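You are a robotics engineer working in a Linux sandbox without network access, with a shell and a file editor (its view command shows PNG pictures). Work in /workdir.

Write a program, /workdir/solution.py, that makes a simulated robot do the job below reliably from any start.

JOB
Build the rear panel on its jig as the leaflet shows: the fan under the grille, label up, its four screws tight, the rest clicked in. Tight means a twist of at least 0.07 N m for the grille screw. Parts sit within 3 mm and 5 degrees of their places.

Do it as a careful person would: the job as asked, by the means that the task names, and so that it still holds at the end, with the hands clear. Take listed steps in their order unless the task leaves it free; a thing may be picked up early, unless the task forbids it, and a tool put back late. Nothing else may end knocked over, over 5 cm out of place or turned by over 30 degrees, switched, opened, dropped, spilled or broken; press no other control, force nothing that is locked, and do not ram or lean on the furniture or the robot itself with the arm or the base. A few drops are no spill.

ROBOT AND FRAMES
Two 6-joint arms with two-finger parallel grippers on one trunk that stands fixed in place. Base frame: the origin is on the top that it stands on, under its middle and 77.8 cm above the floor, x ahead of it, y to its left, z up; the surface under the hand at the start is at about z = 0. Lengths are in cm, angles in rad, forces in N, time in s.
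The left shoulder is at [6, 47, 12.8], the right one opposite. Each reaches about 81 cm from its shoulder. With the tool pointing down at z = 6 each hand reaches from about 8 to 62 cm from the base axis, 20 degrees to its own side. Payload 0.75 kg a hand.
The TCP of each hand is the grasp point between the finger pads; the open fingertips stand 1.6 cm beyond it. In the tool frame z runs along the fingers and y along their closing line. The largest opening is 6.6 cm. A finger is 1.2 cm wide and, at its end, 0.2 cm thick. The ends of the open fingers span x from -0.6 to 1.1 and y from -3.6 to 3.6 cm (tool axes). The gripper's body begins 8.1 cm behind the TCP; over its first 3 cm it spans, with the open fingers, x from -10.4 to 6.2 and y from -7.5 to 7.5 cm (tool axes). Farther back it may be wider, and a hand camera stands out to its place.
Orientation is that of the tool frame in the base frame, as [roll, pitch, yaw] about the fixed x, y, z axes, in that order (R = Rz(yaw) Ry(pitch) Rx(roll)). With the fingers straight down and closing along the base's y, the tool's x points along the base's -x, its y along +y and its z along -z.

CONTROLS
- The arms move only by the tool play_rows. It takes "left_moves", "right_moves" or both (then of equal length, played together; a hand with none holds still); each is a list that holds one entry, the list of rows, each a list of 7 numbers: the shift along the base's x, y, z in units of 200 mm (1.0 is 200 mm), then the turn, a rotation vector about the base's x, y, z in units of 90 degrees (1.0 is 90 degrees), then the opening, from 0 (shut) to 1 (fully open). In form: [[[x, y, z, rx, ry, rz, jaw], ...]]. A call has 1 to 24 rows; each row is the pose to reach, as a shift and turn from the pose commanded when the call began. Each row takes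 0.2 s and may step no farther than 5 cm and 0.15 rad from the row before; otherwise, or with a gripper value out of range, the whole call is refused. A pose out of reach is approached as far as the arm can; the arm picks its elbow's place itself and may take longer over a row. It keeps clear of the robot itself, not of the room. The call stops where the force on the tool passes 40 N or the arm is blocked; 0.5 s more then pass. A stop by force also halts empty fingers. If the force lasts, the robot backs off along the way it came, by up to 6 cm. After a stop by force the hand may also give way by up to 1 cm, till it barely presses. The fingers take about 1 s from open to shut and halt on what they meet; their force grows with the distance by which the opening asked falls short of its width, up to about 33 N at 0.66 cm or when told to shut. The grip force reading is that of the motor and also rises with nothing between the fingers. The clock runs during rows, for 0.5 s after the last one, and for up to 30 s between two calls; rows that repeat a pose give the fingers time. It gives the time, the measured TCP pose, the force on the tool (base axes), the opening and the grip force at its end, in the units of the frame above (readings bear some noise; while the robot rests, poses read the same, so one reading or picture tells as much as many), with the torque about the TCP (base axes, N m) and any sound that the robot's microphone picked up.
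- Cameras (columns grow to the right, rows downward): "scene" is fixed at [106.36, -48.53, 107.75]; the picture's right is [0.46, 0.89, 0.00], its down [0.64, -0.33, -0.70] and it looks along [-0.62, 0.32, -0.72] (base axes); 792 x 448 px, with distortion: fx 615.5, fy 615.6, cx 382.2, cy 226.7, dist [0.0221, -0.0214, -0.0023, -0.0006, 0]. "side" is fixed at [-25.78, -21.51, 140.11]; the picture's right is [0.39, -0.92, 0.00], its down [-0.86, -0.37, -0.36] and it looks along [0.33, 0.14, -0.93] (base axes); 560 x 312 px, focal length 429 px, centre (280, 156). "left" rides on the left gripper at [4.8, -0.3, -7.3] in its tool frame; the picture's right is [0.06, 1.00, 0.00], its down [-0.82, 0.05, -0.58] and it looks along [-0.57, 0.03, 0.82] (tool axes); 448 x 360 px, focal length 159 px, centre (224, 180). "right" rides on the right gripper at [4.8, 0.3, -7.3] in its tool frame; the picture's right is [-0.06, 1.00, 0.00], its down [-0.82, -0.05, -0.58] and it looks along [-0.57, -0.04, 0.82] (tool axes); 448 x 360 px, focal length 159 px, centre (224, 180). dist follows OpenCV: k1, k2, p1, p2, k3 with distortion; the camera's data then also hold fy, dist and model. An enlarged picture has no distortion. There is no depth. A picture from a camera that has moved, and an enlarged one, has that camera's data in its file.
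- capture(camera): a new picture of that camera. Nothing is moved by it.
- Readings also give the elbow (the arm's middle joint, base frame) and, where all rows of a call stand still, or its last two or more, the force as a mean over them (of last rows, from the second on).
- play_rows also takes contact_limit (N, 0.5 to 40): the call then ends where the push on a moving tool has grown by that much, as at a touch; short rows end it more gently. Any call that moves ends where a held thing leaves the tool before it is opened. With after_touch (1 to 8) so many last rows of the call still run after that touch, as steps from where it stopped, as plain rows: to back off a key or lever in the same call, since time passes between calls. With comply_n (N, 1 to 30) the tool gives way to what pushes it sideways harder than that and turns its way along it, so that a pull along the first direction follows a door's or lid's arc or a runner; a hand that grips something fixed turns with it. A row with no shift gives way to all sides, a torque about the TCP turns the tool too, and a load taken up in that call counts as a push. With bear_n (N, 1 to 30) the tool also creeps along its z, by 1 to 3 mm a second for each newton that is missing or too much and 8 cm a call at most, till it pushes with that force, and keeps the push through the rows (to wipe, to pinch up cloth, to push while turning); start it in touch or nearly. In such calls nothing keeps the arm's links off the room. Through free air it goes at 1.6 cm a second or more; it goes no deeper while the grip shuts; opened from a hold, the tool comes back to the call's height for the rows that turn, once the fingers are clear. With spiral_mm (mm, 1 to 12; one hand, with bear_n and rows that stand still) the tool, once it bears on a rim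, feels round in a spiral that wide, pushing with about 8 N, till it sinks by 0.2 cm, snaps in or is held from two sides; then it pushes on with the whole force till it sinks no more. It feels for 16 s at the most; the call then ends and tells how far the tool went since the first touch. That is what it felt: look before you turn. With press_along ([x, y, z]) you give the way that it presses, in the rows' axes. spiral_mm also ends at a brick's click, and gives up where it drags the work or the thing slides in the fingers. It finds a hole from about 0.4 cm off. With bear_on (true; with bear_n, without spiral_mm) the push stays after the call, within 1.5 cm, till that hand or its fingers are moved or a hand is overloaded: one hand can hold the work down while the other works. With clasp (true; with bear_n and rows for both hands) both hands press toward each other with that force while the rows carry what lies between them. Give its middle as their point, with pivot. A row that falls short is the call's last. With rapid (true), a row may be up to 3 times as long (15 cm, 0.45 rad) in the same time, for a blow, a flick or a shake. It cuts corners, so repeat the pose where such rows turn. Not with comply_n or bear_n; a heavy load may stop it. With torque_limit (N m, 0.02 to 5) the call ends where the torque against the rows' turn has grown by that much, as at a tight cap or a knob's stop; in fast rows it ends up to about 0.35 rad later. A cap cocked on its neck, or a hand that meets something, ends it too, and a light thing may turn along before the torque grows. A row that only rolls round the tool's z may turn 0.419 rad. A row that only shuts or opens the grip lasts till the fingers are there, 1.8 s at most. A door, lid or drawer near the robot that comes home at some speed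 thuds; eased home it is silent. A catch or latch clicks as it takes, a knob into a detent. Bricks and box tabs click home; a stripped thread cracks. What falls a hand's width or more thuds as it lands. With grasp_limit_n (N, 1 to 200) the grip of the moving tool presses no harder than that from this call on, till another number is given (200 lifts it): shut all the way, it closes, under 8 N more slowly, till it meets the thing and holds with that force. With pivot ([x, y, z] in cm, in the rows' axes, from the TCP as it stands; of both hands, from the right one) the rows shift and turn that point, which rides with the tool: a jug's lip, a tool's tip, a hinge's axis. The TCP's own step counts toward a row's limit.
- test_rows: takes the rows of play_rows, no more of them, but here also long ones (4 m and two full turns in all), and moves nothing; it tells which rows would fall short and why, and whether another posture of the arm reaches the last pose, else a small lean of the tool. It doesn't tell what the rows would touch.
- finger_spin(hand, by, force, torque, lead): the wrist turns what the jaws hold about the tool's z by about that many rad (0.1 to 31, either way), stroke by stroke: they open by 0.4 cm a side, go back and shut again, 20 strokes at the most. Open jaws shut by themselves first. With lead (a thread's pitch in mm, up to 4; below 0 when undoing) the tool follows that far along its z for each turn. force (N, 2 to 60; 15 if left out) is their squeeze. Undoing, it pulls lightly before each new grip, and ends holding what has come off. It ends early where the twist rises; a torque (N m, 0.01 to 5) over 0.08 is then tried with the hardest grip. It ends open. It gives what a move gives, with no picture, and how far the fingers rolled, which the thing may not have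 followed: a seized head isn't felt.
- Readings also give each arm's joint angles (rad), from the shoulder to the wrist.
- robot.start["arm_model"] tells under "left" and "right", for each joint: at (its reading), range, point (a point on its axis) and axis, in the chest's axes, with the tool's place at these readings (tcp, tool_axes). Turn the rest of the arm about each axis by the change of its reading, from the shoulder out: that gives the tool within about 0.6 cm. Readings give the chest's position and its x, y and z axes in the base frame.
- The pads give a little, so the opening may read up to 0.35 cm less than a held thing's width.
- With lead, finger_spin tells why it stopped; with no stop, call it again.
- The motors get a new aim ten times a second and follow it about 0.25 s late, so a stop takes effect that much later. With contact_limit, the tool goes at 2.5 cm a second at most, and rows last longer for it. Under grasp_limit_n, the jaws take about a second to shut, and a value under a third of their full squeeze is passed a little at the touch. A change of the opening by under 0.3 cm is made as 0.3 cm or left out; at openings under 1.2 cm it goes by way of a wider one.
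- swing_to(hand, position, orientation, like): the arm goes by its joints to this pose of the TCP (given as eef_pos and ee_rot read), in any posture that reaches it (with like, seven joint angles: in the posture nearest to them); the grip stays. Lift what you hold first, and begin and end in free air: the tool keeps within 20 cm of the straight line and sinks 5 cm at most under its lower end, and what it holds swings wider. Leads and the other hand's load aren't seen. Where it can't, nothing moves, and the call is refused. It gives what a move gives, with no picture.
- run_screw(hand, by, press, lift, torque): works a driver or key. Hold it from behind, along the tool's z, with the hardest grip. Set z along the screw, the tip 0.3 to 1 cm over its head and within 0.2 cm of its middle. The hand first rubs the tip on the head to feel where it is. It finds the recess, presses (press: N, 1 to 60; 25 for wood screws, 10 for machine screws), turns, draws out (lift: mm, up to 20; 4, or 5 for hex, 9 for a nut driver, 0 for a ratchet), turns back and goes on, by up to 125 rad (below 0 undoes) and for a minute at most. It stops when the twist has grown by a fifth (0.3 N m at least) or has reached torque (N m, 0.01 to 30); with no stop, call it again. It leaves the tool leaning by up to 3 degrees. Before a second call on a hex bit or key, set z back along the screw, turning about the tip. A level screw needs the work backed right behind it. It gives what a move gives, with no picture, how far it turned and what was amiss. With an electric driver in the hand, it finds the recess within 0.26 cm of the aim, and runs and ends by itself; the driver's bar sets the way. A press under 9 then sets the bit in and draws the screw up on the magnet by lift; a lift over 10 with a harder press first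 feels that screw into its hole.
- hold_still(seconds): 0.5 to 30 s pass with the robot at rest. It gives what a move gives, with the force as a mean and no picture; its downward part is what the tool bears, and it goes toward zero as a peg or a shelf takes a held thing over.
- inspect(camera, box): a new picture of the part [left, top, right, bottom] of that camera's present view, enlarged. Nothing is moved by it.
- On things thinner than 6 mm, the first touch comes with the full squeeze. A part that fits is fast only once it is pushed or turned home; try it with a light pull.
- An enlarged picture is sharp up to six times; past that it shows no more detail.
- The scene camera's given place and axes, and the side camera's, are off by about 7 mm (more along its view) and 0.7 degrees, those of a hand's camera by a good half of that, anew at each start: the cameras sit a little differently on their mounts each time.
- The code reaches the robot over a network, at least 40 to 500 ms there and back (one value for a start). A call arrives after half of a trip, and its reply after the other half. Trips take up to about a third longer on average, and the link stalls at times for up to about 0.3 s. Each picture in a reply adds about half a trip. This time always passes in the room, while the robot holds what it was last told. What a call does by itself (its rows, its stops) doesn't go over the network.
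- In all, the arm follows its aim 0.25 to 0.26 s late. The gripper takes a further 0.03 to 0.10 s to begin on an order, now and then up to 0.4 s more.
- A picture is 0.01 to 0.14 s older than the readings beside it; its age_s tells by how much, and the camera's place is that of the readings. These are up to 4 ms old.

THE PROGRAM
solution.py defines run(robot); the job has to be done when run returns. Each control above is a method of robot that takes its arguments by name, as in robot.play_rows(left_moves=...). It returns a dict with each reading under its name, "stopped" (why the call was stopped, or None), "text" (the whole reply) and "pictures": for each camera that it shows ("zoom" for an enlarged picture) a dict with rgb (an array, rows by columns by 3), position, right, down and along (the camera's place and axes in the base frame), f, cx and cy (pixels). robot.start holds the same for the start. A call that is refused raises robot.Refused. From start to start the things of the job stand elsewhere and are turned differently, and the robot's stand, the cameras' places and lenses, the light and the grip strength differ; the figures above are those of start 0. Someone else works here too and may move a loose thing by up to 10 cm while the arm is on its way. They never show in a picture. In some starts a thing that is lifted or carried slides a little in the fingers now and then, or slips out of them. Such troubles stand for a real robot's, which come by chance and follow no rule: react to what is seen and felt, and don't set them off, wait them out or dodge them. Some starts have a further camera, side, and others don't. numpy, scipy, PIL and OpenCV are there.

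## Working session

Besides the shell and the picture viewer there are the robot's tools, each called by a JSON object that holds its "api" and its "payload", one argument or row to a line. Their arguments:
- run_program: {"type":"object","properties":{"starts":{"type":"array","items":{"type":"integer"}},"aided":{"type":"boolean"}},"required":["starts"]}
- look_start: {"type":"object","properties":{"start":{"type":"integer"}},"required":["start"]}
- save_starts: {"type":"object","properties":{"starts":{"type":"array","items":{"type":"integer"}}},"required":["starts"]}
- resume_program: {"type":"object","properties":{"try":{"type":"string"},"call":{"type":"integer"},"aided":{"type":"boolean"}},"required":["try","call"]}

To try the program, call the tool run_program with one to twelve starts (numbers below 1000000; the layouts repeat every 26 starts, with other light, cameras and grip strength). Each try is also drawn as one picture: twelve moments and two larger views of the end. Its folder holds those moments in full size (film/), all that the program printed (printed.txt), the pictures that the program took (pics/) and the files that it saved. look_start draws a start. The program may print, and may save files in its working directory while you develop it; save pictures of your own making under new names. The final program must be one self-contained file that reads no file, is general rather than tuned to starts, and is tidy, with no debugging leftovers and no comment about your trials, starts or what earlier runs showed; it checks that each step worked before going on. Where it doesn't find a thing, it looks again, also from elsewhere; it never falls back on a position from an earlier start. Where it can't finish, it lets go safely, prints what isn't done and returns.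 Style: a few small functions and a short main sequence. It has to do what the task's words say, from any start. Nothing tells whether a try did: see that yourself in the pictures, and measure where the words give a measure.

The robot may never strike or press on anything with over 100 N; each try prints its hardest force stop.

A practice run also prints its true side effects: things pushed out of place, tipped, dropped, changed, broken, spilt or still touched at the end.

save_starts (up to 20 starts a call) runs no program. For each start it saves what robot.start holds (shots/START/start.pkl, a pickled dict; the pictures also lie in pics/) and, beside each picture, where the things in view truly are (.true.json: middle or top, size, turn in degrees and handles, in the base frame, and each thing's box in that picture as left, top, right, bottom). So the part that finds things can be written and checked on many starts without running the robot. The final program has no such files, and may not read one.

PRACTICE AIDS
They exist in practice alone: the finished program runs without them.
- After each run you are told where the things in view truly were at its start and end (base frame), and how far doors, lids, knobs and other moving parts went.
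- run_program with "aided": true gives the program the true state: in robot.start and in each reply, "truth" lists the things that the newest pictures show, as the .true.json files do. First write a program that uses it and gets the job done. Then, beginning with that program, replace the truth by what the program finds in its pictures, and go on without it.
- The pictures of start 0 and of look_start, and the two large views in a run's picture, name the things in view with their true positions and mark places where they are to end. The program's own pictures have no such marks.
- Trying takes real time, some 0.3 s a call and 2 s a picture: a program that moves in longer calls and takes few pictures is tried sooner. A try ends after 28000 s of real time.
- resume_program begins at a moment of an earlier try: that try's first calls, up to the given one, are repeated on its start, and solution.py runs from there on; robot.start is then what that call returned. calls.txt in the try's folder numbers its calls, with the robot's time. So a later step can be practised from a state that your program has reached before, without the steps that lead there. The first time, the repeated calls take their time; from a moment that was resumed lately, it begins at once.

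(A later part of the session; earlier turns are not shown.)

```bash
cd /workdir && cat src/g_kinds.py src/h_find.py src/i_plan.py
```

```text
# ---------------------------------------------------------------- the parts and how they are held

ROUND, TUMBLING = range(0, 360, 20), range(-180, 180, 6)


def pinch(height, width, bearing=0, y=0):
    """Where the fingers may close on a part: a frame whose y is their closing line, and the width there."""
    return pose((0, y, height)) @ spin(Z, bearing), width


class Kind:
    """A sort of part.

    seats are its places in the frame of the mounted panel; so far above them is its entry. It looks
    the same when turned by its twins. It lies on the bench in one of its rests, and may also be let go
    in its drops. grips are tool poses in its frame: at each pinch, so deep in the fingers, at each of the
    leans. It is fitted by the first pinches, at leans within a range. A print (points, 1 for light or
    -1 for dark, step) shows how it is turned.
    """

    def __init__(self, name, shape, seats, entry, pinches, twins=(0, 180), rests=(pose(),), drops=(),
                 leans=range(-60, 61, 10), fitting=(2, -20, 20), depth=(0, 0, 0.5), print_=None):
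        self.name, self.shape, self.seats, self.entry, self.print = name, shape, seats, entry, print_
        self.twins = np.array([spin(Z, angle) for angle in twins])
        self.rests, self.drops = ([pose(-apply(T, shape.middle) * (1, 1, 0) - apply(T, shape.points)[:, 2].min() * Z) @ T
                                   for T in poses] for poses in (rests, drops))
        low, high = shape.points.min(0), shape.points.max(0)
        grid = np.array(list(product(*(np.linspace(a, b, 2 + int((b - a) / 2.5)) for a, b in zip(low, high)))))
        self.skin = grid if len(grid) > 8 else shape.points[ConvexHull(shape.points).vertices]
        count, least, most = fitting
        self.grips, self.widths, self.fitting = map(np.array, zip(*(
            (frame @ spin(Z, flip) @ spin(Y, lean) @ DOWN @ pose(depth - TIP), width,
             0.12 * abs(lean - (least + most) / 2) if i < count and least <= lean <= most else np.inf)
            for (i, (frame, width)), flip, lean in product(enumerate(pinches), (0, 180), leans))))


def dots(spots, length, width, z):
    return np.array([(x + a * length, y + b * width, z) for x, y in spots for a in (-0.5, 0, 0.5) for b in (-0.5, 0, 0.5)])


FANS = Kind('fan', FAN, [pose((FAN_X, 0, -2.5))], 1.2, [pinch(1.9, 6), pinch(1.9, 6, 90)], (0,), fitting=(2, -30, 30),
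            print_=(dots([(-0.73, 0.39), (0.73, 0.39)], 0.06, 0.18, 2.52), -1, 90))
PANELS = Kind('panel', PANEL, [pose()], 0.9, [pinch(0.95, 0.15, 0, y) for y in (-4.925, 4.925)], (0,))
SCREWS = Kind('screw', SCREW, [pose((x, y, -0.35)) for x, y in SCREW_HOLES], 0.55, [pinch(1.02, 0.9)], ROUND,
              [spin(Y, 75), spin(Y, 180)], [spin(Y, 110)], TUMBLING, (1, -42, -24), (-0.1, 0, 0.28))
ROCKERS = Kind('rocker', ROCKER, [pose((-14, 2.1, SHEET - 1.3))], 1.3,
               [pinch(1.95, 1.1), pinch(1.45, 2.19, 90), pinch(1.45, 1.55), *((pose(Z) @ spin(X, a), 2) for a in (90, -90))],
               (0,), [pose(), spin(X, 82), spin(X, -82)], (), TUMBLING, (1, -12, 12), (0, 0, 0.3))
INLETS = Kind('inlet', INLET, [pose((-14, -2, SHEET - 1.8))], 1.8, [pinch(2.4, 2.4), pinch(2.4, 3.1, 90)], (0,),
              print_=(dots([(-0.7, -0.2), (0, 0.2), (0.7, -0.2)], 0.15, 0.2, 2.3), 1, 180))
PORT_BLANKS = Kind('port blank', PORT_BLANK, [pose((2.2, -2.1, SHEET - 0.58))], 0.58, [pinch(1.5, 0.56)])
GROMMETS = Kind('grommet', GROMMET, [pose((x, 2.4, SHEET - 0.7)) for x in (0, 4.4)], 0.7, [pinch(1.3, 2.3)], ROUND)
SLOT_BLANKS = Kind('slot blank', SLOT_BLANK, [pose((x, 0, SHEET - 0.58)) @ spin(Z, 90) for x in SLOT_XS], 0.58, [pinch(1.5, 0.47)])
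KINDS = FANS, PANELS, SCREWS, ROCKERS, INLETS, PORT_BLANKS, GROMMETS, SLOT_BLANKS        # in the leaflet's order


class Part(Thing):
    def __init__(self, kind, T):
        super().__init__(kind.shape, T)
        self.kind, self.home = kind, False

    def middle(self):
        return apply(self.T, self.shape.middle)


def parts(things, kind):
    return [thing for thing in things if isinstance(thing, Part) and thing.kind is kind]


# ---------------------------------------------------------------- finding the parts

ON_BENCH = (0.2, 0.2, 0.08, 0.01, 0.01, 0.07)        # how far a guess at a lying part may be off
CELL = 0.25
SURVEY = [(x, y) for y in (52, 32, 12, -8, -28, -44) for x in (4, 22, 40, 56)[::1 if y in (52, 12, -28) else -1]
          if np.hypot(x - 6, abs(y) - 47) > 12 and (x < 50 or y > 20)]


def cells(*ranges):
    return np.stack(np.meshgrid(*(np.arange(low, high, CELL) for low, high in ranges), 0, indexing='ij'), -1)[:, :, 0]


BENCH = cells((-4, 74), (-56, 66))


def ground(things, points):
    """The height of what a part at these points lies on: the bench or the jig's plate."""
    jig = next(thing for thing in things if thing.shape is JIG)
    return 1.0 * (abs(apply(inv(jig.T), points)[..., :2]) < (18.1, 6.3)).all(-1)


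def open_pixels(view, things, margin):
    """Where neither the fingers nor known things are in the picture."""
    covers = [(shape.solids, T) for shape, T in view.blockers[:1]] + [(thing.cover, thing.T) for thing in things]
    return 1 - cv2.dilate(np.max([view.silhouette(*cover) for cover in covers], 0), np.ones((margin, margin)))


def chart(views, things):
    """For each cell of the bench: how surely something unknown lies there, and whether it was seen."""
    points = BENCH + (0.4 + ground(things, BENCH))[..., None] * Z
    found, seen = np.zeros((2,) + BENCH.shape[:2])
    for view in views:
        u, v = np.moveaxis(view.project(points).astype(np.float32), -1, 0)
        free, far = open_pixels(view, things, 5), norm(points - view.T[:3, 3], axis=2)
        weight = (far < 2 * view.T[2, 3]) / far ** 4
        found += weight * cv2.remap(free & view.foreign(), u, v, cv2.INTER_NEAREST)
        seen += weight * cv2.remap(free, u, v, cv2.INTER_NEAREST)
    return found / (seen + 1e-8), seen > 0


def footprint(views, things, length, width, turn=16):
    """The pose of the rectangle, lying roughly along y, whose outline shows best on the bench."""
    found, seen = chart(views, things)
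    filled, matches = (np.where(found > 0.85, 1, -1) * seen).astype(np.float32), []
    for yaw in range(-90 - turn, turn - 89, 2):
        outside = (abs(apply(spin(Z, -yaw), cells(*[(-24, 24.1)] * 2))[..., :2]) - (length / 2, width / 2)).max(-1)
        outline = -np.sign(outside) * (abs(outside) < 0.8)
        match = cv2.filter2D(filled, -1, outline / abs(outline).sum(), borderType=cv2.BORDER_CONSTANT)
        matches.append((match.max(), pose(BENCH.reshape(-1, 3)[match.argmax()]) @ spin(Z, yaw)))
    match, T = max(matches, key=lambda pair: pair[0])
    return T if match > 0.25 else None


def blobs(views, things):
    """The middle and size of each unknown thing on the bench, the plainest first."""
    found = cv2.GaussianBlur(chart(views, things)[0], (0, 0), 1)
    count, labels = cv2.connectedComponents((found > 0.3).astype(np.uint8))
    seen = [(BENCH[labels == i], found[labels == i].max()) for i in range(1, count)]
    seen.sort(key=lambda blob: (-np.digitize(blob[1], (0.45, 0.62)), heading(blob[0].mean(0)) * -1))
    sizes = [norm(np.ptp(points, axis=0)) for points, _ in seen]
    return [(points.mean(0), size) for (points, _), size in zip(seen, sizes) if 0.3 < size < 22][:30]


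def patches(view, free):
    """The filled outlines of the unknown things that lie wholly in the picture."""
    mask = cv2.morphologyEx(free & view.foreign(), cv2.MORPH_CLOSE, np.ones((5, 5)))
    mask = cv2.morphologyEx(mask, cv2.MORPH_OPEN, np.ones((3, 3)))
    for outline in cv2.findContours(mask, cv2.RETR_EXTERNAL, cv2.CHAIN_APPROX_SIMPLE)[0]:
        if cv2.contourArea(outline) > 900 and outline.min() > 0 and (outline < np.array(mask.shape[::-1]) - 1).all():
            yield cv2.drawContours(np.zeros_like(mask), [outline], -1, 1, -1) & free


def centre(mask):
    moments = cv2.moments(mask, True)
    return np.array([moments['m10'], moments['m01']]) / max(moments['m00'], 1)


def outline_of(view, kind, T):
    """A part's silhouette. The rim of a lying screw mirrors the bench, so that is left out."""
    slim = 0.82 if kind is SCREWS and T[2, 2] > -0.9 else 1
    return view.silhouette([solid * (slim, slim, 1) for solid in kind.shape.solids], T)


def overlap(view, patch, free, kind, T):
    """How well the part's silhouette covers the patch, once it is shifted on its level onto it."""
    height = apply(T, kind.shape.middle)[2]
    for _ in range(3):
        drawn = outline_of(view, kind, T) & free
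        shift = np.diff(view.on_level([centre(drawn), centre(patch)], height), axis=0)[0]
        T = pose(shift * drawn.any()) @ T
    return cv2.countNonZero(drawn & patch) / max(cv2.countNonZero(drawn | patch), 1), T


def refine(view, patch, free, kind, T):
    """A better pose, and how sure it is: for a screw by its outline, for the others by their edges too."""
    if kind is SCREWS:
        tries = [overlap(view, patch, free, kind, nudge(T, np.r_[[0] * 5, turn])) for turn in np.linspace(-0.1, 0.1, 7)]
        return *max(tries, key=lambda pair: pair[0]), kind
    fit = seek(view, kind.shape, T, ON_BENCH)
    return (overlap(view, patch, free, kind, fit.T)[0] + fit.share) / 2, fit.T, kind


def identify(view, patch, free, kinds, things):
    """How sure, at what pose and of which kind the part is that explains a patch best."""
    height = ground(things, view.on_level(centre(patch), 1.4))
    spot, guesses, tried = pose((*view.on_level(centre(patch), height + 0.8)[:2], height)), [], []
    for kind in kinds:
        for rest in kind.rests:
            drawn = outline_of(view, kind, spot @ rest)
            if max(0.4 * patch.sum(), 0.6 * drawn.sum()) < (drawn & free).sum() < 2.5 * patch.sum():
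                guesses += [(*overlap(view, patch, free, kind, spot @ spin(Z, yaw) @ rest), kind) for yaw in range(0, 360, 10)]
    guesses.sort(key=lambda guess: -guess[0])
    for cover, T, kind in guesses:
        alike = [norm(between(T @ twin, other)[3:]) < 0.6 for k, other in tried if k is kind for twin in kind.twins]
        if cover > max(guesses[0][0] - 0.15, 0.5) and len(tried) < 10 and not any(alike):
            tried.append((kind, T))
    return max([(0, None, None)] + [refine(view, patch, free, kind, T) for kind, T in tried], key=lambda result: result[0])


def facing(view, kind, T):
    """Of the turns that leave a part's outline as it is, the one that its print shows."""
    if kind.print is None:
        return T
    points, tone, step = kind.print
    return max((T @ spin(Z, turn) for turn in range(0, 360, step)),
               key=lambda turned: tone * view.colours(view.project(apply(turned, points))[None]).mean())


def look_at(arms, point, distance, slant, size=None):
    """A view of a point from about that slant, by the arm that is handier; None if neither gets there."""
    ways = np.array(list(product(range(0, 360, 30), (0, 15, 30, 45))))
    poses = [sight(point, *way, distance) for way in ways]
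    costs = abs(ways[:, 1] - slant) / 10 + CHANCE.uniform(0, slant / 15, len(ways))
    for arm in sorted(arms, key=lambda arm: arm.sign * point[1] + 8 * arm.parked):
        view = view_from(arm, poses, None if size is None else point, size, costs)
        if view:
            return view
    return None


def tour(arms, spots, distance, slant):
    return list(filter(None, (look_at(arms, np.r_[spot[:2], 0], distance, slant) for spot in spots)))


def missing(things, kinds=KINDS):
    return [kind for kind in kinds if len(parts(things, kind)) < len(kind.seats)]


def find_panel(arms, things, guess, slant):
    view = guess is not None and look_at(arms, guess[:3, 3], 28, slant)
    if view:
        view.blockers += [(thing.shape, thing.T) for thing in things if thing.cover]
        fits = [seek(view, PANEL, guess @ spin(Z, flip), (0.5, 0.5, 0.05, 0.005, 0.005, 0.03)) for flip in (0, 180)]
        best = max(fits, key=lambda fit: fit.share)
        if best.share > 0.55:
            things.append(Part(PANELS, best.T))


def examine(arms, things, point, size, slant):
    """Takes a close look at a spot, and notes the parts that it knows there."""
    view = look_at(arms, point + (0.5 + ground(things, point)) * Z, max(size + 8, 18), slant, size + 3.5)
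    free = view and open_pixels(view, things, 9)
    for patch in patches(view, free) if view else []:
        sure, T, kind = identify(view, patch, free, [kind for kind in KINDS if kind is not PANELS], things)
        if sure > (0.65 if kind is SCREWS else 0.73) and kind in missing(things):
            things.append(Part(kind, facing(view, kind, T)))


def find_parts(arms, things, views, slant, kinds=KINDS):
    if missing(things, [PANELS]):
        find_panel(arms, things, footprint(views, things, 33, 10, 44), slant)
    for point, size in blobs(views, things):
        known = any(thing.shape.distance(apply(inv(thing.T), point + 0.5 * Z)) < 0.3 for thing in things if isinstance(thing, Part))
        if missing(things, kinds) and not known:
            examine(arms, things, point, size, slant)


def search(arms, things, near, kinds=KINDS):
    """Looks for the missing parts: near a point, then farther round it, then from elsewhere."""
    for reach, distance, slant in ((0, 28, 0), (24, 24, 15), (100, 30, 0), (100, 22, 30)):
        if missing(things, kinds):
            spots = [near] + [spot for spot in SURVEY if norm(spot - near[:2]) < reach]
            find_parts(arms, things, tour(arms, spots, distance, slant), slant, kinds)


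def survey(arms, things, jig, unknown):
    """Finds the leaflet, the drivers' stand, the screw rest and all the parts."""
    views = tour(arms, SURVEY, 32, 0)
    charted = [*things, Thing(JIG, jig.T)]
    for shape, length, width, zone in ((LEAFLET, 42.5, 19, unknown[0]), (PANEL, 33, 10, None),
                                       (DRIVER_STAND, 20, 8, unknown[1]), (SCREW_REST, 11, 3, None)):
        T = footprint(views, charted, length, width)
        if T is not None:
            charted.append(Thing(shape, T))
            things[:] = [thing for thing in things if thing is not zone] + charted[-1:] * (shape is not PANEL)
    find_parts(arms, things, views, 0)
    search(arms, things, jig.T[:3, 3])
    things.remove(unknown[2])


# ---------------------------------------------------------------- planning the moves

HOVER, MOVE_COST = 3.0, 6


def gape(width):
    return min(width + 1.1, OPEN)


def hold_costs(arm, part, places, grips, widths=None):
    """For each place and grip: how awkward that hold is, and which twin of the place suits it best.

    Only where the grips' widths are given is the hand checked against the things round it.
    """
    holds = part.kind.twins[:, None] @ grips
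    up = np.einsum('pi,tgij->ptgj', places[:, 2, :3], holds[..., :3, :3])
    live = np.nonzero((up[..., 2] < -0.45) & (abs(up[..., 1]) < 0.3))
    tools = places[live[0]] @ holds[live[1:]]
    q = arm.joints(tools)
    cost = 1.7 * np.arccos(np.minimum(-tools[:, 2, 2], 1)) + 0.1 * abs(q[:, 5])
    cost += 4 * np.maximum(abs(q[:, 2] - 1.7) - 0.7, 0) + 4 * np.maximum(0.8 - q[:, 4], 0)
    cost[~((q > JOINT_LOW + (0, 0, 0.05, 0, 0.2, 0)) & (q < JOINT_HIGH - 0.05)).all(1)] = np.inf
    for width in [] if widths is None else set(widths):
        for poses, need in ((raised(tools, 0.25), 0.04), (raised(tools, HOVER), 0.3), (tools @ pose(-HOVER * Z), 0.3)):
            check = np.flatnonzero(np.isfinite(cost) & (widths[live[2]] == width))
            cost[check[arm.gaps(arm.joints(poses[check]), gape(width), 0.4, [part]) < need]] = np.inf
    costs = np.full(up.shape[:3], np.inf)
    costs[live] = cost
    return costs.min(1), costs.argmin(1)


def stages(part, things):
    """Poses to set the part down in, at a dozen spots spread over the bench that have room for it."""
    spots = np.array([(x, y, 0.0) for x in range(10, 47, 2) for y in range(-30, 31, 2)])
    room = np.min([t.shape.distance(apply(inv(t.T), spots + 0.4 * Z)) for t in things if t is not part], 0) - part.shape.radius
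    merit, chosen = np.where(room > 2, 4 * np.minimum(room, 5) - abs(spots[:, 1]), -np.inf), []
    while len(chosen) < 12 and np.isfinite(merit.max()):
        chosen.append(spots[merit.argmax()])
        merit[norm(spots - chosen[-1], axis=1) < 7.5] = -np.inf
    return np.array([pose(spot) @ spin(Z, yaw) @ rest for spot in chosen for yaw in range(0, 360, 30)
                     for rest in part.kind.rests + part.kind.drops]).reshape(-1, 4, 4)


def cheapest(costs, direct):
    """The places and holds by which a part gets from place 0 to place 1, given each hold's cost at each place."""
    value = np.where(np.arange(len(costs)) == 1, 0, np.inf)
    for _ in range(4):
        onward = (costs + value[:, None]).min(0)
        value[2:] = MOVE_COST + (costs[2:] + onward).min(1)
    way, holds = [0], []
    while way[-1] != 1:
        totals = costs[way[-1]] + costs + value[:, None]
        totals[1] += 0 if direct or len(way) > 1 else np.inf
        if not np.isfinite(totals.min()):
            return None, None
        place, hold = np.unravel_index(totals.argmin(), totals.shape)
        way, holds = way + [place], holds + [hold]
    return way, holds


def plan(arms, part, goal, direct, doubt):
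    """The next move toward the goal: straight there, or to a spot from which that is easier.

    Gives the arm, its grip, the part's pose at both ends and whether that is the goal. With doubt,
    after a failure, it may choose otherwise than before.
    """
    kind = part.kind
    places = np.array([part.T, goal, *stages(part, arms[0].things)])
    costs, twins = np.concatenate([hold_costs(arm, part, places, kind.grips) for arm in arms], 2)
    extra = CHANCE.uniform(0, 2 * doubt, costs.shape)
    extra[1] += np.tile(kind.fitting, 2)
    extra[2:] += (places[2:, 2, 2:3] < -0.1) * 3
    checked = set()
    while True:
        way, holds = cheapest(costs + extra, direct)
        if not way:
            raise Trouble('no way to move the ' + kind.name)
        if checked >= set(way):
            arm, grip = divmod(holds[0], len(kind.grips))
            ends = [places[place] @ kind.twins[int(twins[place, holds[0]])] for place in way[:2]]
            return arms[arm], grip, *ends, way[1] == 1
        fresh = list(set(way) - checked)
        costs[fresh], twins[fresh] = np.concatenate([hold_costs(arm, part, places[fresh], kind.grips, kind.widths) for arm in arms], 2)
        checked |= set(fresh)
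```

```bash
cd /workdir && cat src/j_handle.py src/k_job.py w/harness.py w/trace.py
```

```text
# ---------------------------------------------------------------- picking up and setting down

IN_HAND = np.array([0.15, 0.08, 0.1, 0.04, 0.1, 0.04])         # how far a part may shift as it is pinched
CLOSE_BY = (0.1, 0.1, 0.03, 0.005, 0.005, 0.005)               # how far the calibration may be off


def watch(arm, part, margin=1.5):
    """An enlarged view of the part, with what may stand in front of it."""
    view = arm.look(part.middle(), 2 * part.shape.radius + margin)
    view.blockers += [(thing.shape, thing.T) for thing in arm.things if thing is not part
                      and thing.shape.distance(apply(inv(thing.T), part.middle())) < part.shape.radius + 5]
    return view


def locate(arm, part):
    """Measures afresh where a loose part lies."""
    view = watch(arm, part, 3)
    if part.kind is SCREWS:
        free = open_pixels(view, [thing for thing in arm.things if thing is not part], 5)
        near = [patch for patch in patches(view, free) if (patch & outline_of(view, SCREWS, part.T)).any()]
        sure, T, _ = identify(view, max(near, key=np.sum), free, [SCREWS], arm.things) if near else (0, None, None)
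    else:
        fit = seek(view, part.shape, part.T, ON_BENCH)
        sure, T = fit.share, fit.T
    if sure < 0.55:
        raise Lost(part)
    part.T = min(T @ part.kind.twins, key=lambda twin: norm(between(twin, part.T)[3:]))


def gauge(arm):
    """Measures how the load sits in the fingers."""
    part, tool = arm.load, arm.tool()
    view = watch(arm, part)
    for doubt in (1, 3):
        fit = seek(view, part.shape, tool @ arm.held, doubt * IN_HAND, tool @ pose(TIP - 0.5 * Z))
        if fit.share > 0.4:
            part.T, arm.held = fit.T, inv(tool) @ fit.T
            return
    raise Trouble('the %s sits askew in the fingers' % part.kind.name)


def back_off(arm):
    arm.slide(arm.tool() @ pose(-HOVER * Z), learn=False)


def pick(arm, part, grip, width):
    arm.jaw = gape(width)
    arm.travel(part.T @ grip @ pose(-HOVER * Z))
    locate(arm, part)
    hold = part.T @ grip
    lowest = apply(hold, fingers(arm.jaw, 0, 1).points)[:, 2].min()
    hold = raised(hold, max(apply(part.T, part.shape.points)[:, 2].min() + 0.05 - lowest, 0))
    arm.settle(hold @ pose(-1.5 * Z), 0.1)
    arm.slide(hold, 0.2, learn=False)
    arm.settle(hold, 0.08)
    arm.grip(0)
    if not max(width - 0.45, width / 2) < arm.opening < width + 0.2:
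        arm.grip(gape(width))
        back_off(arm)
        raise Lost(part)
    arm.load, arm.held, arm.pinch = part, inv(arm.tool()) @ part.T, arm.opening
    arm.slide(raised(arm.tool(), HOVER))
    gauge(arm)


def hold_at(arm, T, tolerance):
    arm.settle(T @ inv(arm.held), tolerance, arm.held[:3, 3])


def let_go(arm):
    arm.load = None
    arm.grip(gape(arm.pinch))
    back_off(arm)


def set_down(arm, T):
    part = arm.load
    arm.travel(raised(T, HOVER) @ inv(arm.held))
    hold_at(arm, raised(T, 0.5), 0.15)
    arm.slide(T @ inv(arm.held), 0.2, learn=False)
    let_go(arm)
    locate(arm, part)


def handiest(arm, places):
    """Of these poses and their twins, the one in which the load is best put down as it is held."""
    costs, twins = hold_costs(arm, arm.load, places, inv(arm.held)[None], np.array([arm.pinch]))
    if not np.isfinite(costs).any():
        raise Trouble('the %s cannot be put down as it is held' % arm.load.kind.name)
    return places[costs.argmin()] @ arm.load.kind.twins[twins[costs.argmin(), 0]]


def move(arms, part, seat, direct, doubt):
    """Takes the part up. Gives the arm and the pose to fit it in if that is next, else sets it down nearer."""
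    arm, grip, part.T, target, final = plan(arms, part, seat, direct, doubt)
    pick(arm, part, part.kind.grips[grip], part.kind.widths[grip])
    return (arm, target) if final else set_down(arm, target)


# ---------------------------------------------------------------- fitting

def sighted(arm, seat, size):
    """The seat as this arm's camera sees it from where it is, going by the panel or the jig round it."""
    base = [thing for thing in arm.things if thing.shape is JIG or thing.shape is PANEL and thing.home][-1]
    view = arm.look(seat[:3, 3], size)
    view.blockers += [(thing.shape, thing.T) for thing in arm.things if isinstance(thing, Part) and thing is not base
                      and (thing is arm.load or thing.home and thing.kind is not FANS)]
    fit = seek(view, base.shape, base.T, CLOSE_BY, pose(seat[:3, 3]))
    return fit.T @ inv(base.T) @ seat if fit.share > 0.4 else seat


def height(arm, seat):
    """How far the load's foot is above the seat."""
    return (arm.tool() @ arm.held)[2, 3] - seat[2, 3]


def lay_in(arm, seat):
    hold_at(arm, raised(seat, arm.load.kind.entry + 0.4), 0.08)
    arm.slide(raised(seat, -0.1) @ inv(arm.held), 0.15, learn=False)
    return height(arm, seat) < 0.35


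def click_in(arm, seat):
    hold_at(arm, raised(seat, arm.load.kind.entry + 0.25), 0.05)
    arm.play([inverse(arm.aim, arm.sign)] * 3, bear_n=25, spiral_mm=4, press_along=[0, 0, -1])
    return 'snap' in arm.said or height(arm, seat) < 0.2


def stand_in(arm, seat):
    hold_at(arm, raised(seat, SCREWS.entry + 0.15), 0.04)
    arm.follow([arm.dipped(arm.q, SCREWS.entry + 0.15)], learn=False)
    gauge(arm)
    return height(arm, seat) < SCREWS.entry - 0.2 and arm.load.T[2, 2] > 0.98


def fit_in(arm, seat):
    """Puts the load into its seat, lets go, and checks that it sits there."""
    part, kind = arm.load, arm.load.kind
    enter = {FANS: lay_in, PANELS: lay_in, SCREWS: stand_in}.get(kind, click_in)
    seat = handiest(arm, seat[None])
    arm.travel(raised(seat, kind.entry + 2) @ inv(arm.held))
    for aside in (0, 0.12, -0.12, 0.24, -0.24):
        gauge(arm)
        hold_at(arm, raised(seat, kind.entry + 0.8), 0.15)
        gauge(arm)
        aim = sighted(arm, seat, 2 * part.shape.radius + 6)
        ahead = spin(Z, heading(seat[:3, 3] - arm.camera(arm.q, arm.errors)[:3, 3]))[:3, 0]
        if enter(arm, pose(aside * ahead) @ aim):
            break
        arm.slide(raised(arm.tool(), kind.entry + 0.8 - height(arm, seat)), learn=False)
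    else:
        raise Trouble('the %s does not go in' % kind.name)
    let_go(arm)
    part.T = aim
    fit = seek(watch(arm, part), part.shape, aim, (0.05, 0.05, 0.15, 0.02, 0.02, 0.02))
    dlog('seated?', kind.name, fit.share, deg(between(aim, fit.T)))
    part.T, part.home = seat, True


# ---------------------------------------------------------------- tightening

SWEEP, TWIST, SLACK = 2.7, 0.1, 1.7                  # of a stroke either way; N m to stop at; opening between strokes


def roll(arm, angle, step, **options):
    """Turns the last joint alone to that angle; higher is clockwise from above. False if it was stopped."""
    aims = np.tile(inverse(arm.aim, arm.sign), (2, 1))
    aims[1, 5] = arm.sign * angle
    return arm.play(np.linspace(*aims, 2 + int(np.ptp(aims[:, 5]) / step))[1:], **options)


def over_screw(arm, seat, angle):
    """The upright hand round a screw, its finger ends on the sheet and its last joint at that angle."""
    T = pose(seat[:3, 3] + (SCREWS.entry - 0.05) * Z) @ DOWN @ pose(-TIP[2] * Z)
    return T @ pose(turn=(angle - arm.sign * arm.joints(T)[5]) * Z)


def tighten(arms, screw):
    """Turns a screw in with the fingers, stroke by stroke, till it has twice resisted the twist."""
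    arm = max(arms, key=lambda arm: arm.gaps(arm.joints(over_screw(arm, screw.T, 0))[None], SLACK, 0, arm.things)[0])
    arm.jaw = SLACK
    arm.travel(raised(over_screw(arm, screw.T, -SWEEP), 2))
    hold, stops = over_screw(arm, sighted(arm, screw.T, 7), -SWEEP), 0
    arm.settle(raised(hold, 0.8), point=TIP * Z)
    for _ in range(14):
        arm.settle(hold, 0.06, TIP * Z)
        arm.grip(0)
        gripped = arm.opening > 0.6
        stopped = gripped and not roll(arm, SWEEP, 0.1 if stops else 0.3, torque_limit=TWIST)
        dlog('stroke', gripped, stopped, arm.opening, arm.q[5] * arm.sign, arm.said[-200:] if stopped else '')
        stops = stops + 1 if stopped else 0
        arm.grip(SLACK)
        if stops == 2 or not gripped:
            break
        roll(arm, -SWEEP, 0.4)
    back_off(arm)
    return stops == 2


# ---------------------------------------------------------------- the job

TRIES = 8


def loose(things, kind):
    return [part for part in parts(things, kind) if not part.home]


def persist(arms, step, *args):
    """Repeats a step till it says it is done. After a mishap it frees the hands and finds what was lost."""
    things, lost, doubt = arms[0].things, None, 0
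    for _ in range(3 * TRIES):
        try:
            for arm in arms:
                if arm.load:
                    set_down(arm, handiest(arm, stages(arm.load, things)))
            if lost:
                search(arms, things, lost.middle(), [lost.kind])
            lost = None
            if step(arms, doubt, *args):
                return
        except Trouble as trouble:
            print('Trying again:', trouble)
            doubt += 1
            if isinstance(trouble, Lost):
                lost = trouble.part
                things.remove(lost)
            if doubt == TRIES:
                break
    raise Trouble('gave up')


def clear_jig(arms, doubt, mounted):
    """Moves a part that lies where the panel will be."""
    lying = [part for kind in KINDS for part in loose(arms[0].things, kind) if ground(arms[0].things, part.middle())]
    if lying:
        part = lying[doubt % len(lying)]
        move(arms, part, mounted @ part.kind.seats[0], False, doubt)
    return not lying


def install(arms, doubt, kind, seat):
    """Moves a part of this kind toward the seat, and into it if it can."""
    things = arms[0].things
    if not loose(things, kind):
        search(arms, things, seat[:3, 3], [kind])
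    choice = sorted(loose(things, kind), key=lambda part: norm(part.middle() - seat[:3, 3]))
    if not choice:
        raise Trouble('no %s is to be found' % kind.name)
    fitting = move(arms, choice[doubt // 2 % len(choice)], seat, True, doubt)
    if fitting:
        fit_in(*fitting)
    return bool(fitting)


# ================================================================ DEV HARNESS (not in the final file)
import pickle, time, os, traceback
from PIL import Image
np.set_printoptions(precision=2, suppress=True, linewidth=200)
DEV = dict(n=0, calls=0, log=open('dev.txt', 'w'), truth={}, views=[], fits=[], replies=[], t0=time.time())
def dlog(*a): print('[%d]' % DEV['calls'], *a, file=DEV['log'], flush=True)
def say(*a): print('[%d]' % DEV['calls'], *a); dlog(*a)
def extra(text): return ' | '.join(t for t in text.split('\n') if not t.startswith(('left_', 'right_', 'chest', 'time', 'pictures')) and 'joints allow' not in t and 'stops so far' not in t and t)
class Spy:
    def __init__(s, robot): s.r = robot; s.start = robot.start; s.Refused = robot.Refused; s.take(robot.start)
    def take(s, r):
        if r.get('truth') is not None: DEV['truth'] = r['truth']; note_truth()
        if 'left_ft_force' in r: DEV['force'] = {k: r[k + '_ft_force'] for k in ('left', 'right')}
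    def __getattr__(s, name):
        def call(**k):
            DEV['calls'] += 1
            r = getattr(s.r, name)(**k); s.take(r); DEV['last'] = r
            if name not in ('capture', 'inspect', 'test_rows'):
                DEV['replies'].append(dict({k: v for k, v in r.items() if k not in ('pictures', 'text', 'truth')}, call=DEV['calls']))
                side = k.get('hand') or ('left' if 'left_moves' in k else 'right')
                dlog(name, side, {a: (len(b[0]) if a.endswith('moves') else np.round(b, 2).tolist() if not isinstance(b, str) else b) for a, b in k.items()}, 't', r.get('time'), r[side + '_eef_pos'], 'F', r[side + '_ft_force'], 'w', r[side + '_gripper_width'], r[side + '_grasp_force'], r['stopped'] or '', extra(r['text']))
            elif name == 'test_rows': dlog(name, extra(r['text']))
            return r
        return call
def draw(view, items, tag, k=1):
    im = cv2.resize((255 * (view.rgb / 255.) ** .75).astype(np.uint8), None, fx=k, fy=k)
    for (sh, T), col in zip(items, [(255, 0, 0), (255, 255, 0), (0, 255, 255)] * 20):
        P, _ = sh.visible_edges(view, T, 3); uv = ((view.project(apply(T, P)) + .5) * k).astype(int); im[uv[:, 1], uv[:, 0]] = col
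    im = np.ascontiguousarray(im[::-1, ::-1]); cv2.putText(im, '%d %s' % (DEV['calls'], tag), (2, 12), 0, .45, (255, 255, 0), 1)
    os.makedirs('dbg', exist_ok=True); DEV['n'] += 1
    Image.fromarray(im).save('dbg/%04d_%03d_%s.jpg' % (DEV['calls'], DEV['n'] % 1000, tag.split()[0]), quality=92)
def shape_name(sh): return next((k.lower() for k, v in globals().items() if v is sh and k.isupper()), 'x')
_seek = seek
def seek(view, shape, guess, *a, **k):
    f = _seek(view, shape, guess, *a, **k); d = between(guess, f.T); d[3:] *= 57.3
    dlog('fit', shape_name(shape), 'share %.2f' % f.share, 'moved', d, 'at', f.T[:3, 3])
    if DEV.get('quiet'): return f
    DEV['fits'].append(dict(view=len(DEV['views']) - 1, shape=shape_name(shape), guess=guess, args=a, T=f.T, share=f.share, blockers=[(shape_name(s), T) for s, T in view.blockers]))
    draw(view, [(shape, f.T)], '%s %.2f' % (shape_name(shape), f.share))
    return f
_look = Arm.look
def _look2(s, *a, **k):
    v = _look(s, *a, **k)
    DEV['views'].append(dict(call=DEV['calls'], side=s.side, rgb=v.rgb, f=v.f, cx=v.centre[0] + .5, cy=v.centre[1] + .5, T=v.T, tool=s.tool(), w=s.opening, q=s.q, pic=camera_pose(list(DEV['last']['pictures'].values())[0]), tag=DEV.get('tag'), truth=DEV['truth']))
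    return v
Arm.look = _look2
BY_NAME = {k.name: k for k in KINDS}
SHAPES = {k: v for k, v in globals().items() if isinstance(v, Shape)}
def save(tag, arms, things, **more):
    st = dict(call=DEV['calls'], more=more, arms=[{k: (things.index(v) if k == 'load' and v else v) for k, v in vars(a).items() if k not in ('robot', 'things', 'other')} for a in arms],
              things=[{**vars(t), 'kind': t.kind.name, 'shape': None} if isinstance(t, Part) else {**vars(t), 'shape': next((k for k, v in SHAPES.items() if v is t.shape), t.shape.solids)} for t in things])
    pickle.dump(st, open('ck_%s.pkl' % tag, 'wb')); dlog('checkpoint', tag, DEV['calls'])
def restore(robot, run, tag):
    import glob
    st = pickle.load(open(glob.glob('/workdir/runs/%s/ck_%s.pkl' % (run if 'start' in run else run + '_*', tag))[0], 'rb')); DEV['calls'] = st['call']; things = []; arms = []
    for d in st['things']:
        t = Part(BY_NAME[d['kind']], None) if 'kind' in d else Thing(SHAPES[d['shape']] if isinstance(d['shape'], str) else Shape(d['shape']), None)
        vars(t).update({k: v for k, v in d.items() if k not in ('kind', 'shape') and not (k == 'cover' and 'kind' in d)}); things.append(t)
    things[:3] = robot_things()
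    for d in st['arms']:
        a = Arm.__new__(Arm); vars(a).update(d, robot=robot, things=things); a.load = None if d['load'] is None else things[d['load']]; arms.append(a)
    arms[0].other, arms[1].other = arms[::-1]
    DEV['more'] = st['more']
    return arms, things, next(t for t in things if t.shape is JIG)
NAMES = {'exhaust fan': 'fan', 'rear panel': 'panel', 'grille screw': 'screw', 'power inlet': 'inlet', 'snap-in rocker': 'rocker', 'grommet': 'grommet', 'port blank': 'port blank', 'slot blank': 'slot blank'}
def true_part(t):
    k = BY_NAME[NAMES[t['name']]]; R = spin(Z, t['yaw'] + 90 * (k is SLOT_BLANKS)) @ spin(X if k is ROCKERS else Y, t['tilt'])
    return Part(k, pose(t['centre']) @ R @ pose(-k.shape.middle))
def truth(name): return [(t['centre'], t['yaw'], t['tilt']) for t in DEV['truth'] if name in t['name'] and 'yaw' in t]
def snap(arm, tag, point=None, size=8):
    v = arm.look(apply(arm.tool(), TIP) if point is None else point, size); draw(v, [], tag); return v
def deg(d): return np.r_[d[:3], np.degrees(d[3:])]
def run(robot):
    try: experiment(Spy(robot))
    except Exception: print(traceback.format_exc()[-1200:])
    finally:
        pickle.dump(DEV['views'], open('views.pkl', 'wb')); pickle.dump(DEV['replies'], open('replies.pkl', 'wb')); pickle.dump(DEV['fits'], open('fits.pkl', 'wb')); print('real %.0f s, %d calls' % (time.time() - DEV['t0'], DEV['calls']))
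def relocate(part, off=(.68, .15, 0)):
    ts = [true_part(t) for t in DEV['truth'] if NAMES.get(t['name']) == part.kind.name and 'yaw' in t]
    part.T = pose(off) @ min(ts, key=lambda t: norm(t.T[:3, 3] - part.T[:3, 3])).T
def force(arm): return DEV['force'][arm.side]
_follow = Arm.follow
def _follow2(s, path, *a, **k):
    q0 = s.q; r = _follow(s, path, *a, **k); m = lambda v: (np.array(v) * 1000).round().astype(int).tolist()
    dlog('   follow want', m(path[-1] - q0), 'miss', m(path[-1] - s.q), 'aim-q', m(inverse(s.aim, s.sign) - s.q), 'tip miss', (between(s.tool() @ pose(TIP), s.tool(path[-1]) @ pose(TIP))[:3]).round(2))
    return r
Arm.follow = _follow2
def nearest_twin(part, T): return min(T @ part.kind.twins, key=lambda t: norm(between(t, part.T)[3:]))
def said(r): return extra(r['text'])
def of(things, k): return [t for t in things if getattr(t, 'kind', None) is k]

_identify = identify
def identify(view, patch, free, kinds, things):
    DEV['quiet'] = True; r = _identify(view, patch, free, kinds, things); DEV['quiet'] = False
    dlog('identify', '%.2f' % r[0], r[2] and (r[2].name, apply(r[1], r[2].shape.middle), r[1][:3, 2]), 'area', patch.sum())
    if r[2] or patch.sum() > 400:
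        v = View(dict(rgb=view.rgb.copy(), f=view.f, cx=view.centre[0] + .5, cy=view.centre[1] + .5), view.T, view.blockers)
        v.rgb[(cv2.dilate(patch, np.ones((3, 3))) - patch) > 0] = (0, 255, 255)
        draw(v, [(r[2].shape, r[1])] if r[2] else [], 'id %s %.2f' % (r[2] and r[2].name, r[0]))
    return r
def note_truth():
    for t in DEV['truth']:
        if t['name'] in NAMES and 'yaw' in t: DEV.setdefault('all', {})[t['name'], tuple(np.round(t['centre']))] = t
def compare(things):
    ts = [true_part(t) for t in DEV.get('all', {}).values()]; ps = [t for t in things if isinstance(t, Part)]; out = []
    pairs = [(p, min([t for t in ts if t.kind is p.kind] or [p], key=lambda t: norm(t.middle() - p.middle()))) for p in ps]
    off = np.median([p.middle() - t.middle() for p, t in pairs], 0)
    for p, t in pairs:
        d = norm(p.middle() - t.middle() - off); a = min(np.degrees(norm(between(p.T @ w, t.T)[3:])) for w in p.kind.twins)
        if p.kind is SCREWS: a = min(np.degrees(np.arccos(np.clip(p.T[:3, 2] @ (spin(Z, f) @ t.T)[:3, 2], -1, 1))) for f in (0, 90, 180, 270))
        if p.kind is ROCKERS: a = min(a, np.degrees(norm(between(p.T, t.T @ spin(X, -164))[3:])))
        if d > .35 or a > 12: out.append('%s at %s off %.2f cm %.0f deg' % (p.kind.name, p.middle().round(1), d, a))
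    return off, out

# ---- dev tracing of the handling
def true_near(part):
    ts = [t for t in DEV['truth'] if NAMES.get(t['name']) == part.kind.name and 'yaw' in t]
    t = min(ts, key=lambda t: norm(t['centre'] - part.middle()), default=None)
    return t and (t['centre'], t['yaw'], t['tilt'])
_plan = plan
def plan(arms, part, goal, direct, doubt):
    t0 = time.process_time(); r = _plan(arms, part, goal, direct, doubt); arm, g, a, b, final = r; G = part.kind.grips[g]
    lean = lambda T: np.degrees(np.arccos(-(T @ G)[2, 2]))
    dlog('PLAN', part.kind.name, arm.side, 'from', part.middle().round(1), 'to', b[:3, 3].round(1), 'z %.2f' % b[2, 2], 'final', final, 'lean %.0f %.0f' % (lean(a), lean(b)), 'w', part.kind.widths[g], '%.1f s' % (time.process_time() - t0)); DEV['grip'] = G
    return r
_gauge = gauge
def gauge(arm):
    h = arm.held; _gauge(arm); d = deg(between(arm.tool() @ h, arm.tool() @ arm.held))
    dlog('GAUGE', arm.load.kind.name, 'change', d, 'vs nominal', deg(between(inv(DEV['grip']), arm.held)) if 'grip' in DEV else '', 'w', arm.opening)
_fit_in = fit_in
def fit_in(arm, seat):
    part = arm.load; _fit_in(arm, seat); dlog('FITTED', part.kind.name, part.middle(), true_near(part))
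def wrap(name):
    f = globals()[name]
    def g(arm, seat):
        r = f(arm, seat); dlog('ENTER', name, r, deg(between(seat, arm.tool() @ arm.held)), said(DEV['last'])); return r
    globals()[name] = g
for n in ('lay_in', 'click_in', 'stand_in'): wrap(n)
_print = print
def print(*a, **k):
    if k.get('file') is None and not str(a[0]).startswith('['): dlog('PRINT', *a)
    _print(*a, **k)
def steps_of(jig):
    mounted = raised(jig.T, PANEL_LEVEL); out = [('clear', clear_jig, mounted)]
    for kind in KINDS:
        out += [('%s%d' % (kind.name[:2], i), install, kind, mounted @ s) for i, s in enumerate(kind.seats)]
        if kind is SCREWS: out += [('t%d' % i, None, i) for i in range(4)]
    return out
def go(arms, things, jig, first, last='sl3'):
    S = steps_of(jig); names = [s[0] for s in S]
    for name, f, *args in S[names.index(first):names.index(last) + 1]:
        dlog('STEP', name)
        if f: persist(arms, f, *args)
        else:
            screw = [s for s in parts(things, SCREWS)][args[0]]; ok = tighten(arms, screw); dlog('TIGHT', ok, true_near(screw))
            if not ok: print('not tight', args[0])
        save(name, arms, things)
```

```bash
cd /workdir && cat exp/p3.py; ls exp; cat w/t.py; cat w/lg.sh; cat w/pick.py; cat w/dbg.py
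```

```text
def experiment(robot):
    arms, things, jig = restore(robot, '055_start0', 'pa0')
    seat = raised(jig.T, PANEL_LEVEL) @ SCREWS.seats[0]; part = min(loose(things, SCREWS), key=lambda p: norm(p.middle()[:2] - (14, -20))); r = None
    while not r: r = move(arms, part, seat, True, 0)
    arm, seat = r; seat = handiest(arm, seat[None]); arm.travel(raised(seat, 2.5) @ inv(arm.held)); gauge(arm); hold_at(arm, raised(seat, 1.3), .15); gauge(arm)
    say(arm.side, arm.q, 'lean', np.degrees(np.arccos(-arm.tool()[2, 2]))); save('h', arms, things, seat=seat)
    F = spin(Z, heading(seat[:3, 3] - arm.camera(arm.q, arm.errors)[:3, 3]))
    for off in ((0, 0), (.06, 0), (-.06, 0), (0, .06), (0, -.06), (.12, 0), (-.12, 0), (0, 0)):
        aim = sighted(arm, seat, 7); rel = lambda: (deg(between(aim, arm.tool() @ arm.held)).reshape(2, 3) @ F[:3, :3]).ravel()[:5].round(2)
        hold_at(arm, pose(F[:3, :3] @ (*off, .7)) @ aim, .04); out = [rel()[:3]]
        for d in (.7, .6):
            arm.follow([arm.dipped(arm.q, d)], learn=False); gauge(arm); out.append(rel())
            if height(arm, aim) < .1: break
        say(off, *out, force(arm))
        arm.slide(raised(arm.tool(), 1.3 - height(arm, aim)), learn=False); gauge(arm)
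e1.py
e10.py
e11.py
e12.py
e13.py
e14.py
e15.py
e16.py
e17.py
e18.py
e2.py
e3.py
e4.py
e5.py
e6.py
e7.py
e8.py
e9.py
p1.py
p2.py
p3.py
s1.py
s2.py
exec(open('/workdir/w/sv.py').read())
V=views('057_start0'); Fs=pickle.load(open('/workdir/runs/057_start0/fits.pkl','rb')); ims=[]
for f in Fs:
    v=V[f['view']]
    if f['shape']=='screw' and v['call'] in (303,320,329,340): 
        print(v['call'],f['share'],v['f']); ims.append(overlay(mk(v),[(SCREW,f['T'])],4,1.,crop=680))
show(tile(ims,3))
#!/bin/bash
# lg.sh RUN [pattern] [lo] [hi]: key lines of a run's log
grep -E "${2:-STEP|PLAN|GAUGE|ENTER|FITTED|PRINT|seated|TIGHT|stroke|identify}" /workdir/runs/$1*/dev.txt | awk -F'[][]' -v lo=${3:-0} -v hi=${4:-99999} '$2>=lo && $2<=hi' | sed 's/array//g; s/  */ /g; s/\[ /[/g; s/ \]/]/g' | cut -c1-${W:-200}
# pick.py COLS SCALE run:call ... -> montage of dbg pictures at these calls
import sys,glob,cv2,numpy as np
from PIL import Image
cols,k=int(sys.argv[1]),float(sys.argv[2]);F=[]
for a in sys.argv[3:]:
    r,c=a.split(':')
    for cc in c.split(','):
        lo,hi=(cc.split('-')*2)[:2]
        F+=[f for f in sorted(glob.glob(f'/workdir/runs/{r}/dbg/*.jpg')) if int(lo)<=int(f.split('/')[-1][:4])<=int(hi)]
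ims=[cv2.resize(np.array(Image.open(f)),None,fx=k,fy=k,interpolation=cv2.INTER_AREA) for f in F[:40]]
H=max(i.shape[0] for i in ims);W=max(i.shape[1] for i in ims);o=np.zeros((H*((len(ims)+cols-1)//cols),W*cols,3),np.uint8)
for j,i in enumerate(ims):o[j//cols*H:j//cols*H+i.shape[0],j%cols*W:j%cols*W+i.shape[1]]=i
Image.fromarray(o).save('/workdir/w/m.png');print(len(F))
import sys,glob; sys.path.insert(0,'/workdir/w')
from PIL import Image
import numpy as np, cv2
run,cols=sys.argv[1],int(sys.argv[2]); k=float(sys.argv[3]); pat=sys.argv[4] if len(sys.argv)>4 else ''
lo,hi=(int(sys.argv[5]),int(sys.argv[6])) if len(sys.argv)>6 else (0,1e9)
import re
F=[f for f in sorted(glob.glob(f'/workdir/runs/{run}_*/dbg/*.jpg')) if re.search(pat,f.split('/')[-1]) and lo<=int(f.split('/')[-1][:4])<=hi]
ims=[cv2.resize(np.array(Image.open(f)),None,fx=k,fy=k,interpolation=cv2.INTER_AREA) for f in F[:48]]
H=max(i.shape[0] for i in ims);W=max(i.shape[1] for i in ims);o=np.zeros((H*((len(ims)+cols-1)//cols),W*cols,3),np.uint8)
for j,i in enumerate(ims):o[j//cols*H:j//cols*H+i.shape[0],j%cols*W:j%cols*W+i.shape[1]]=i
Image.fromarray(o).save('/workdir/w/m.png');print(len(F))
```

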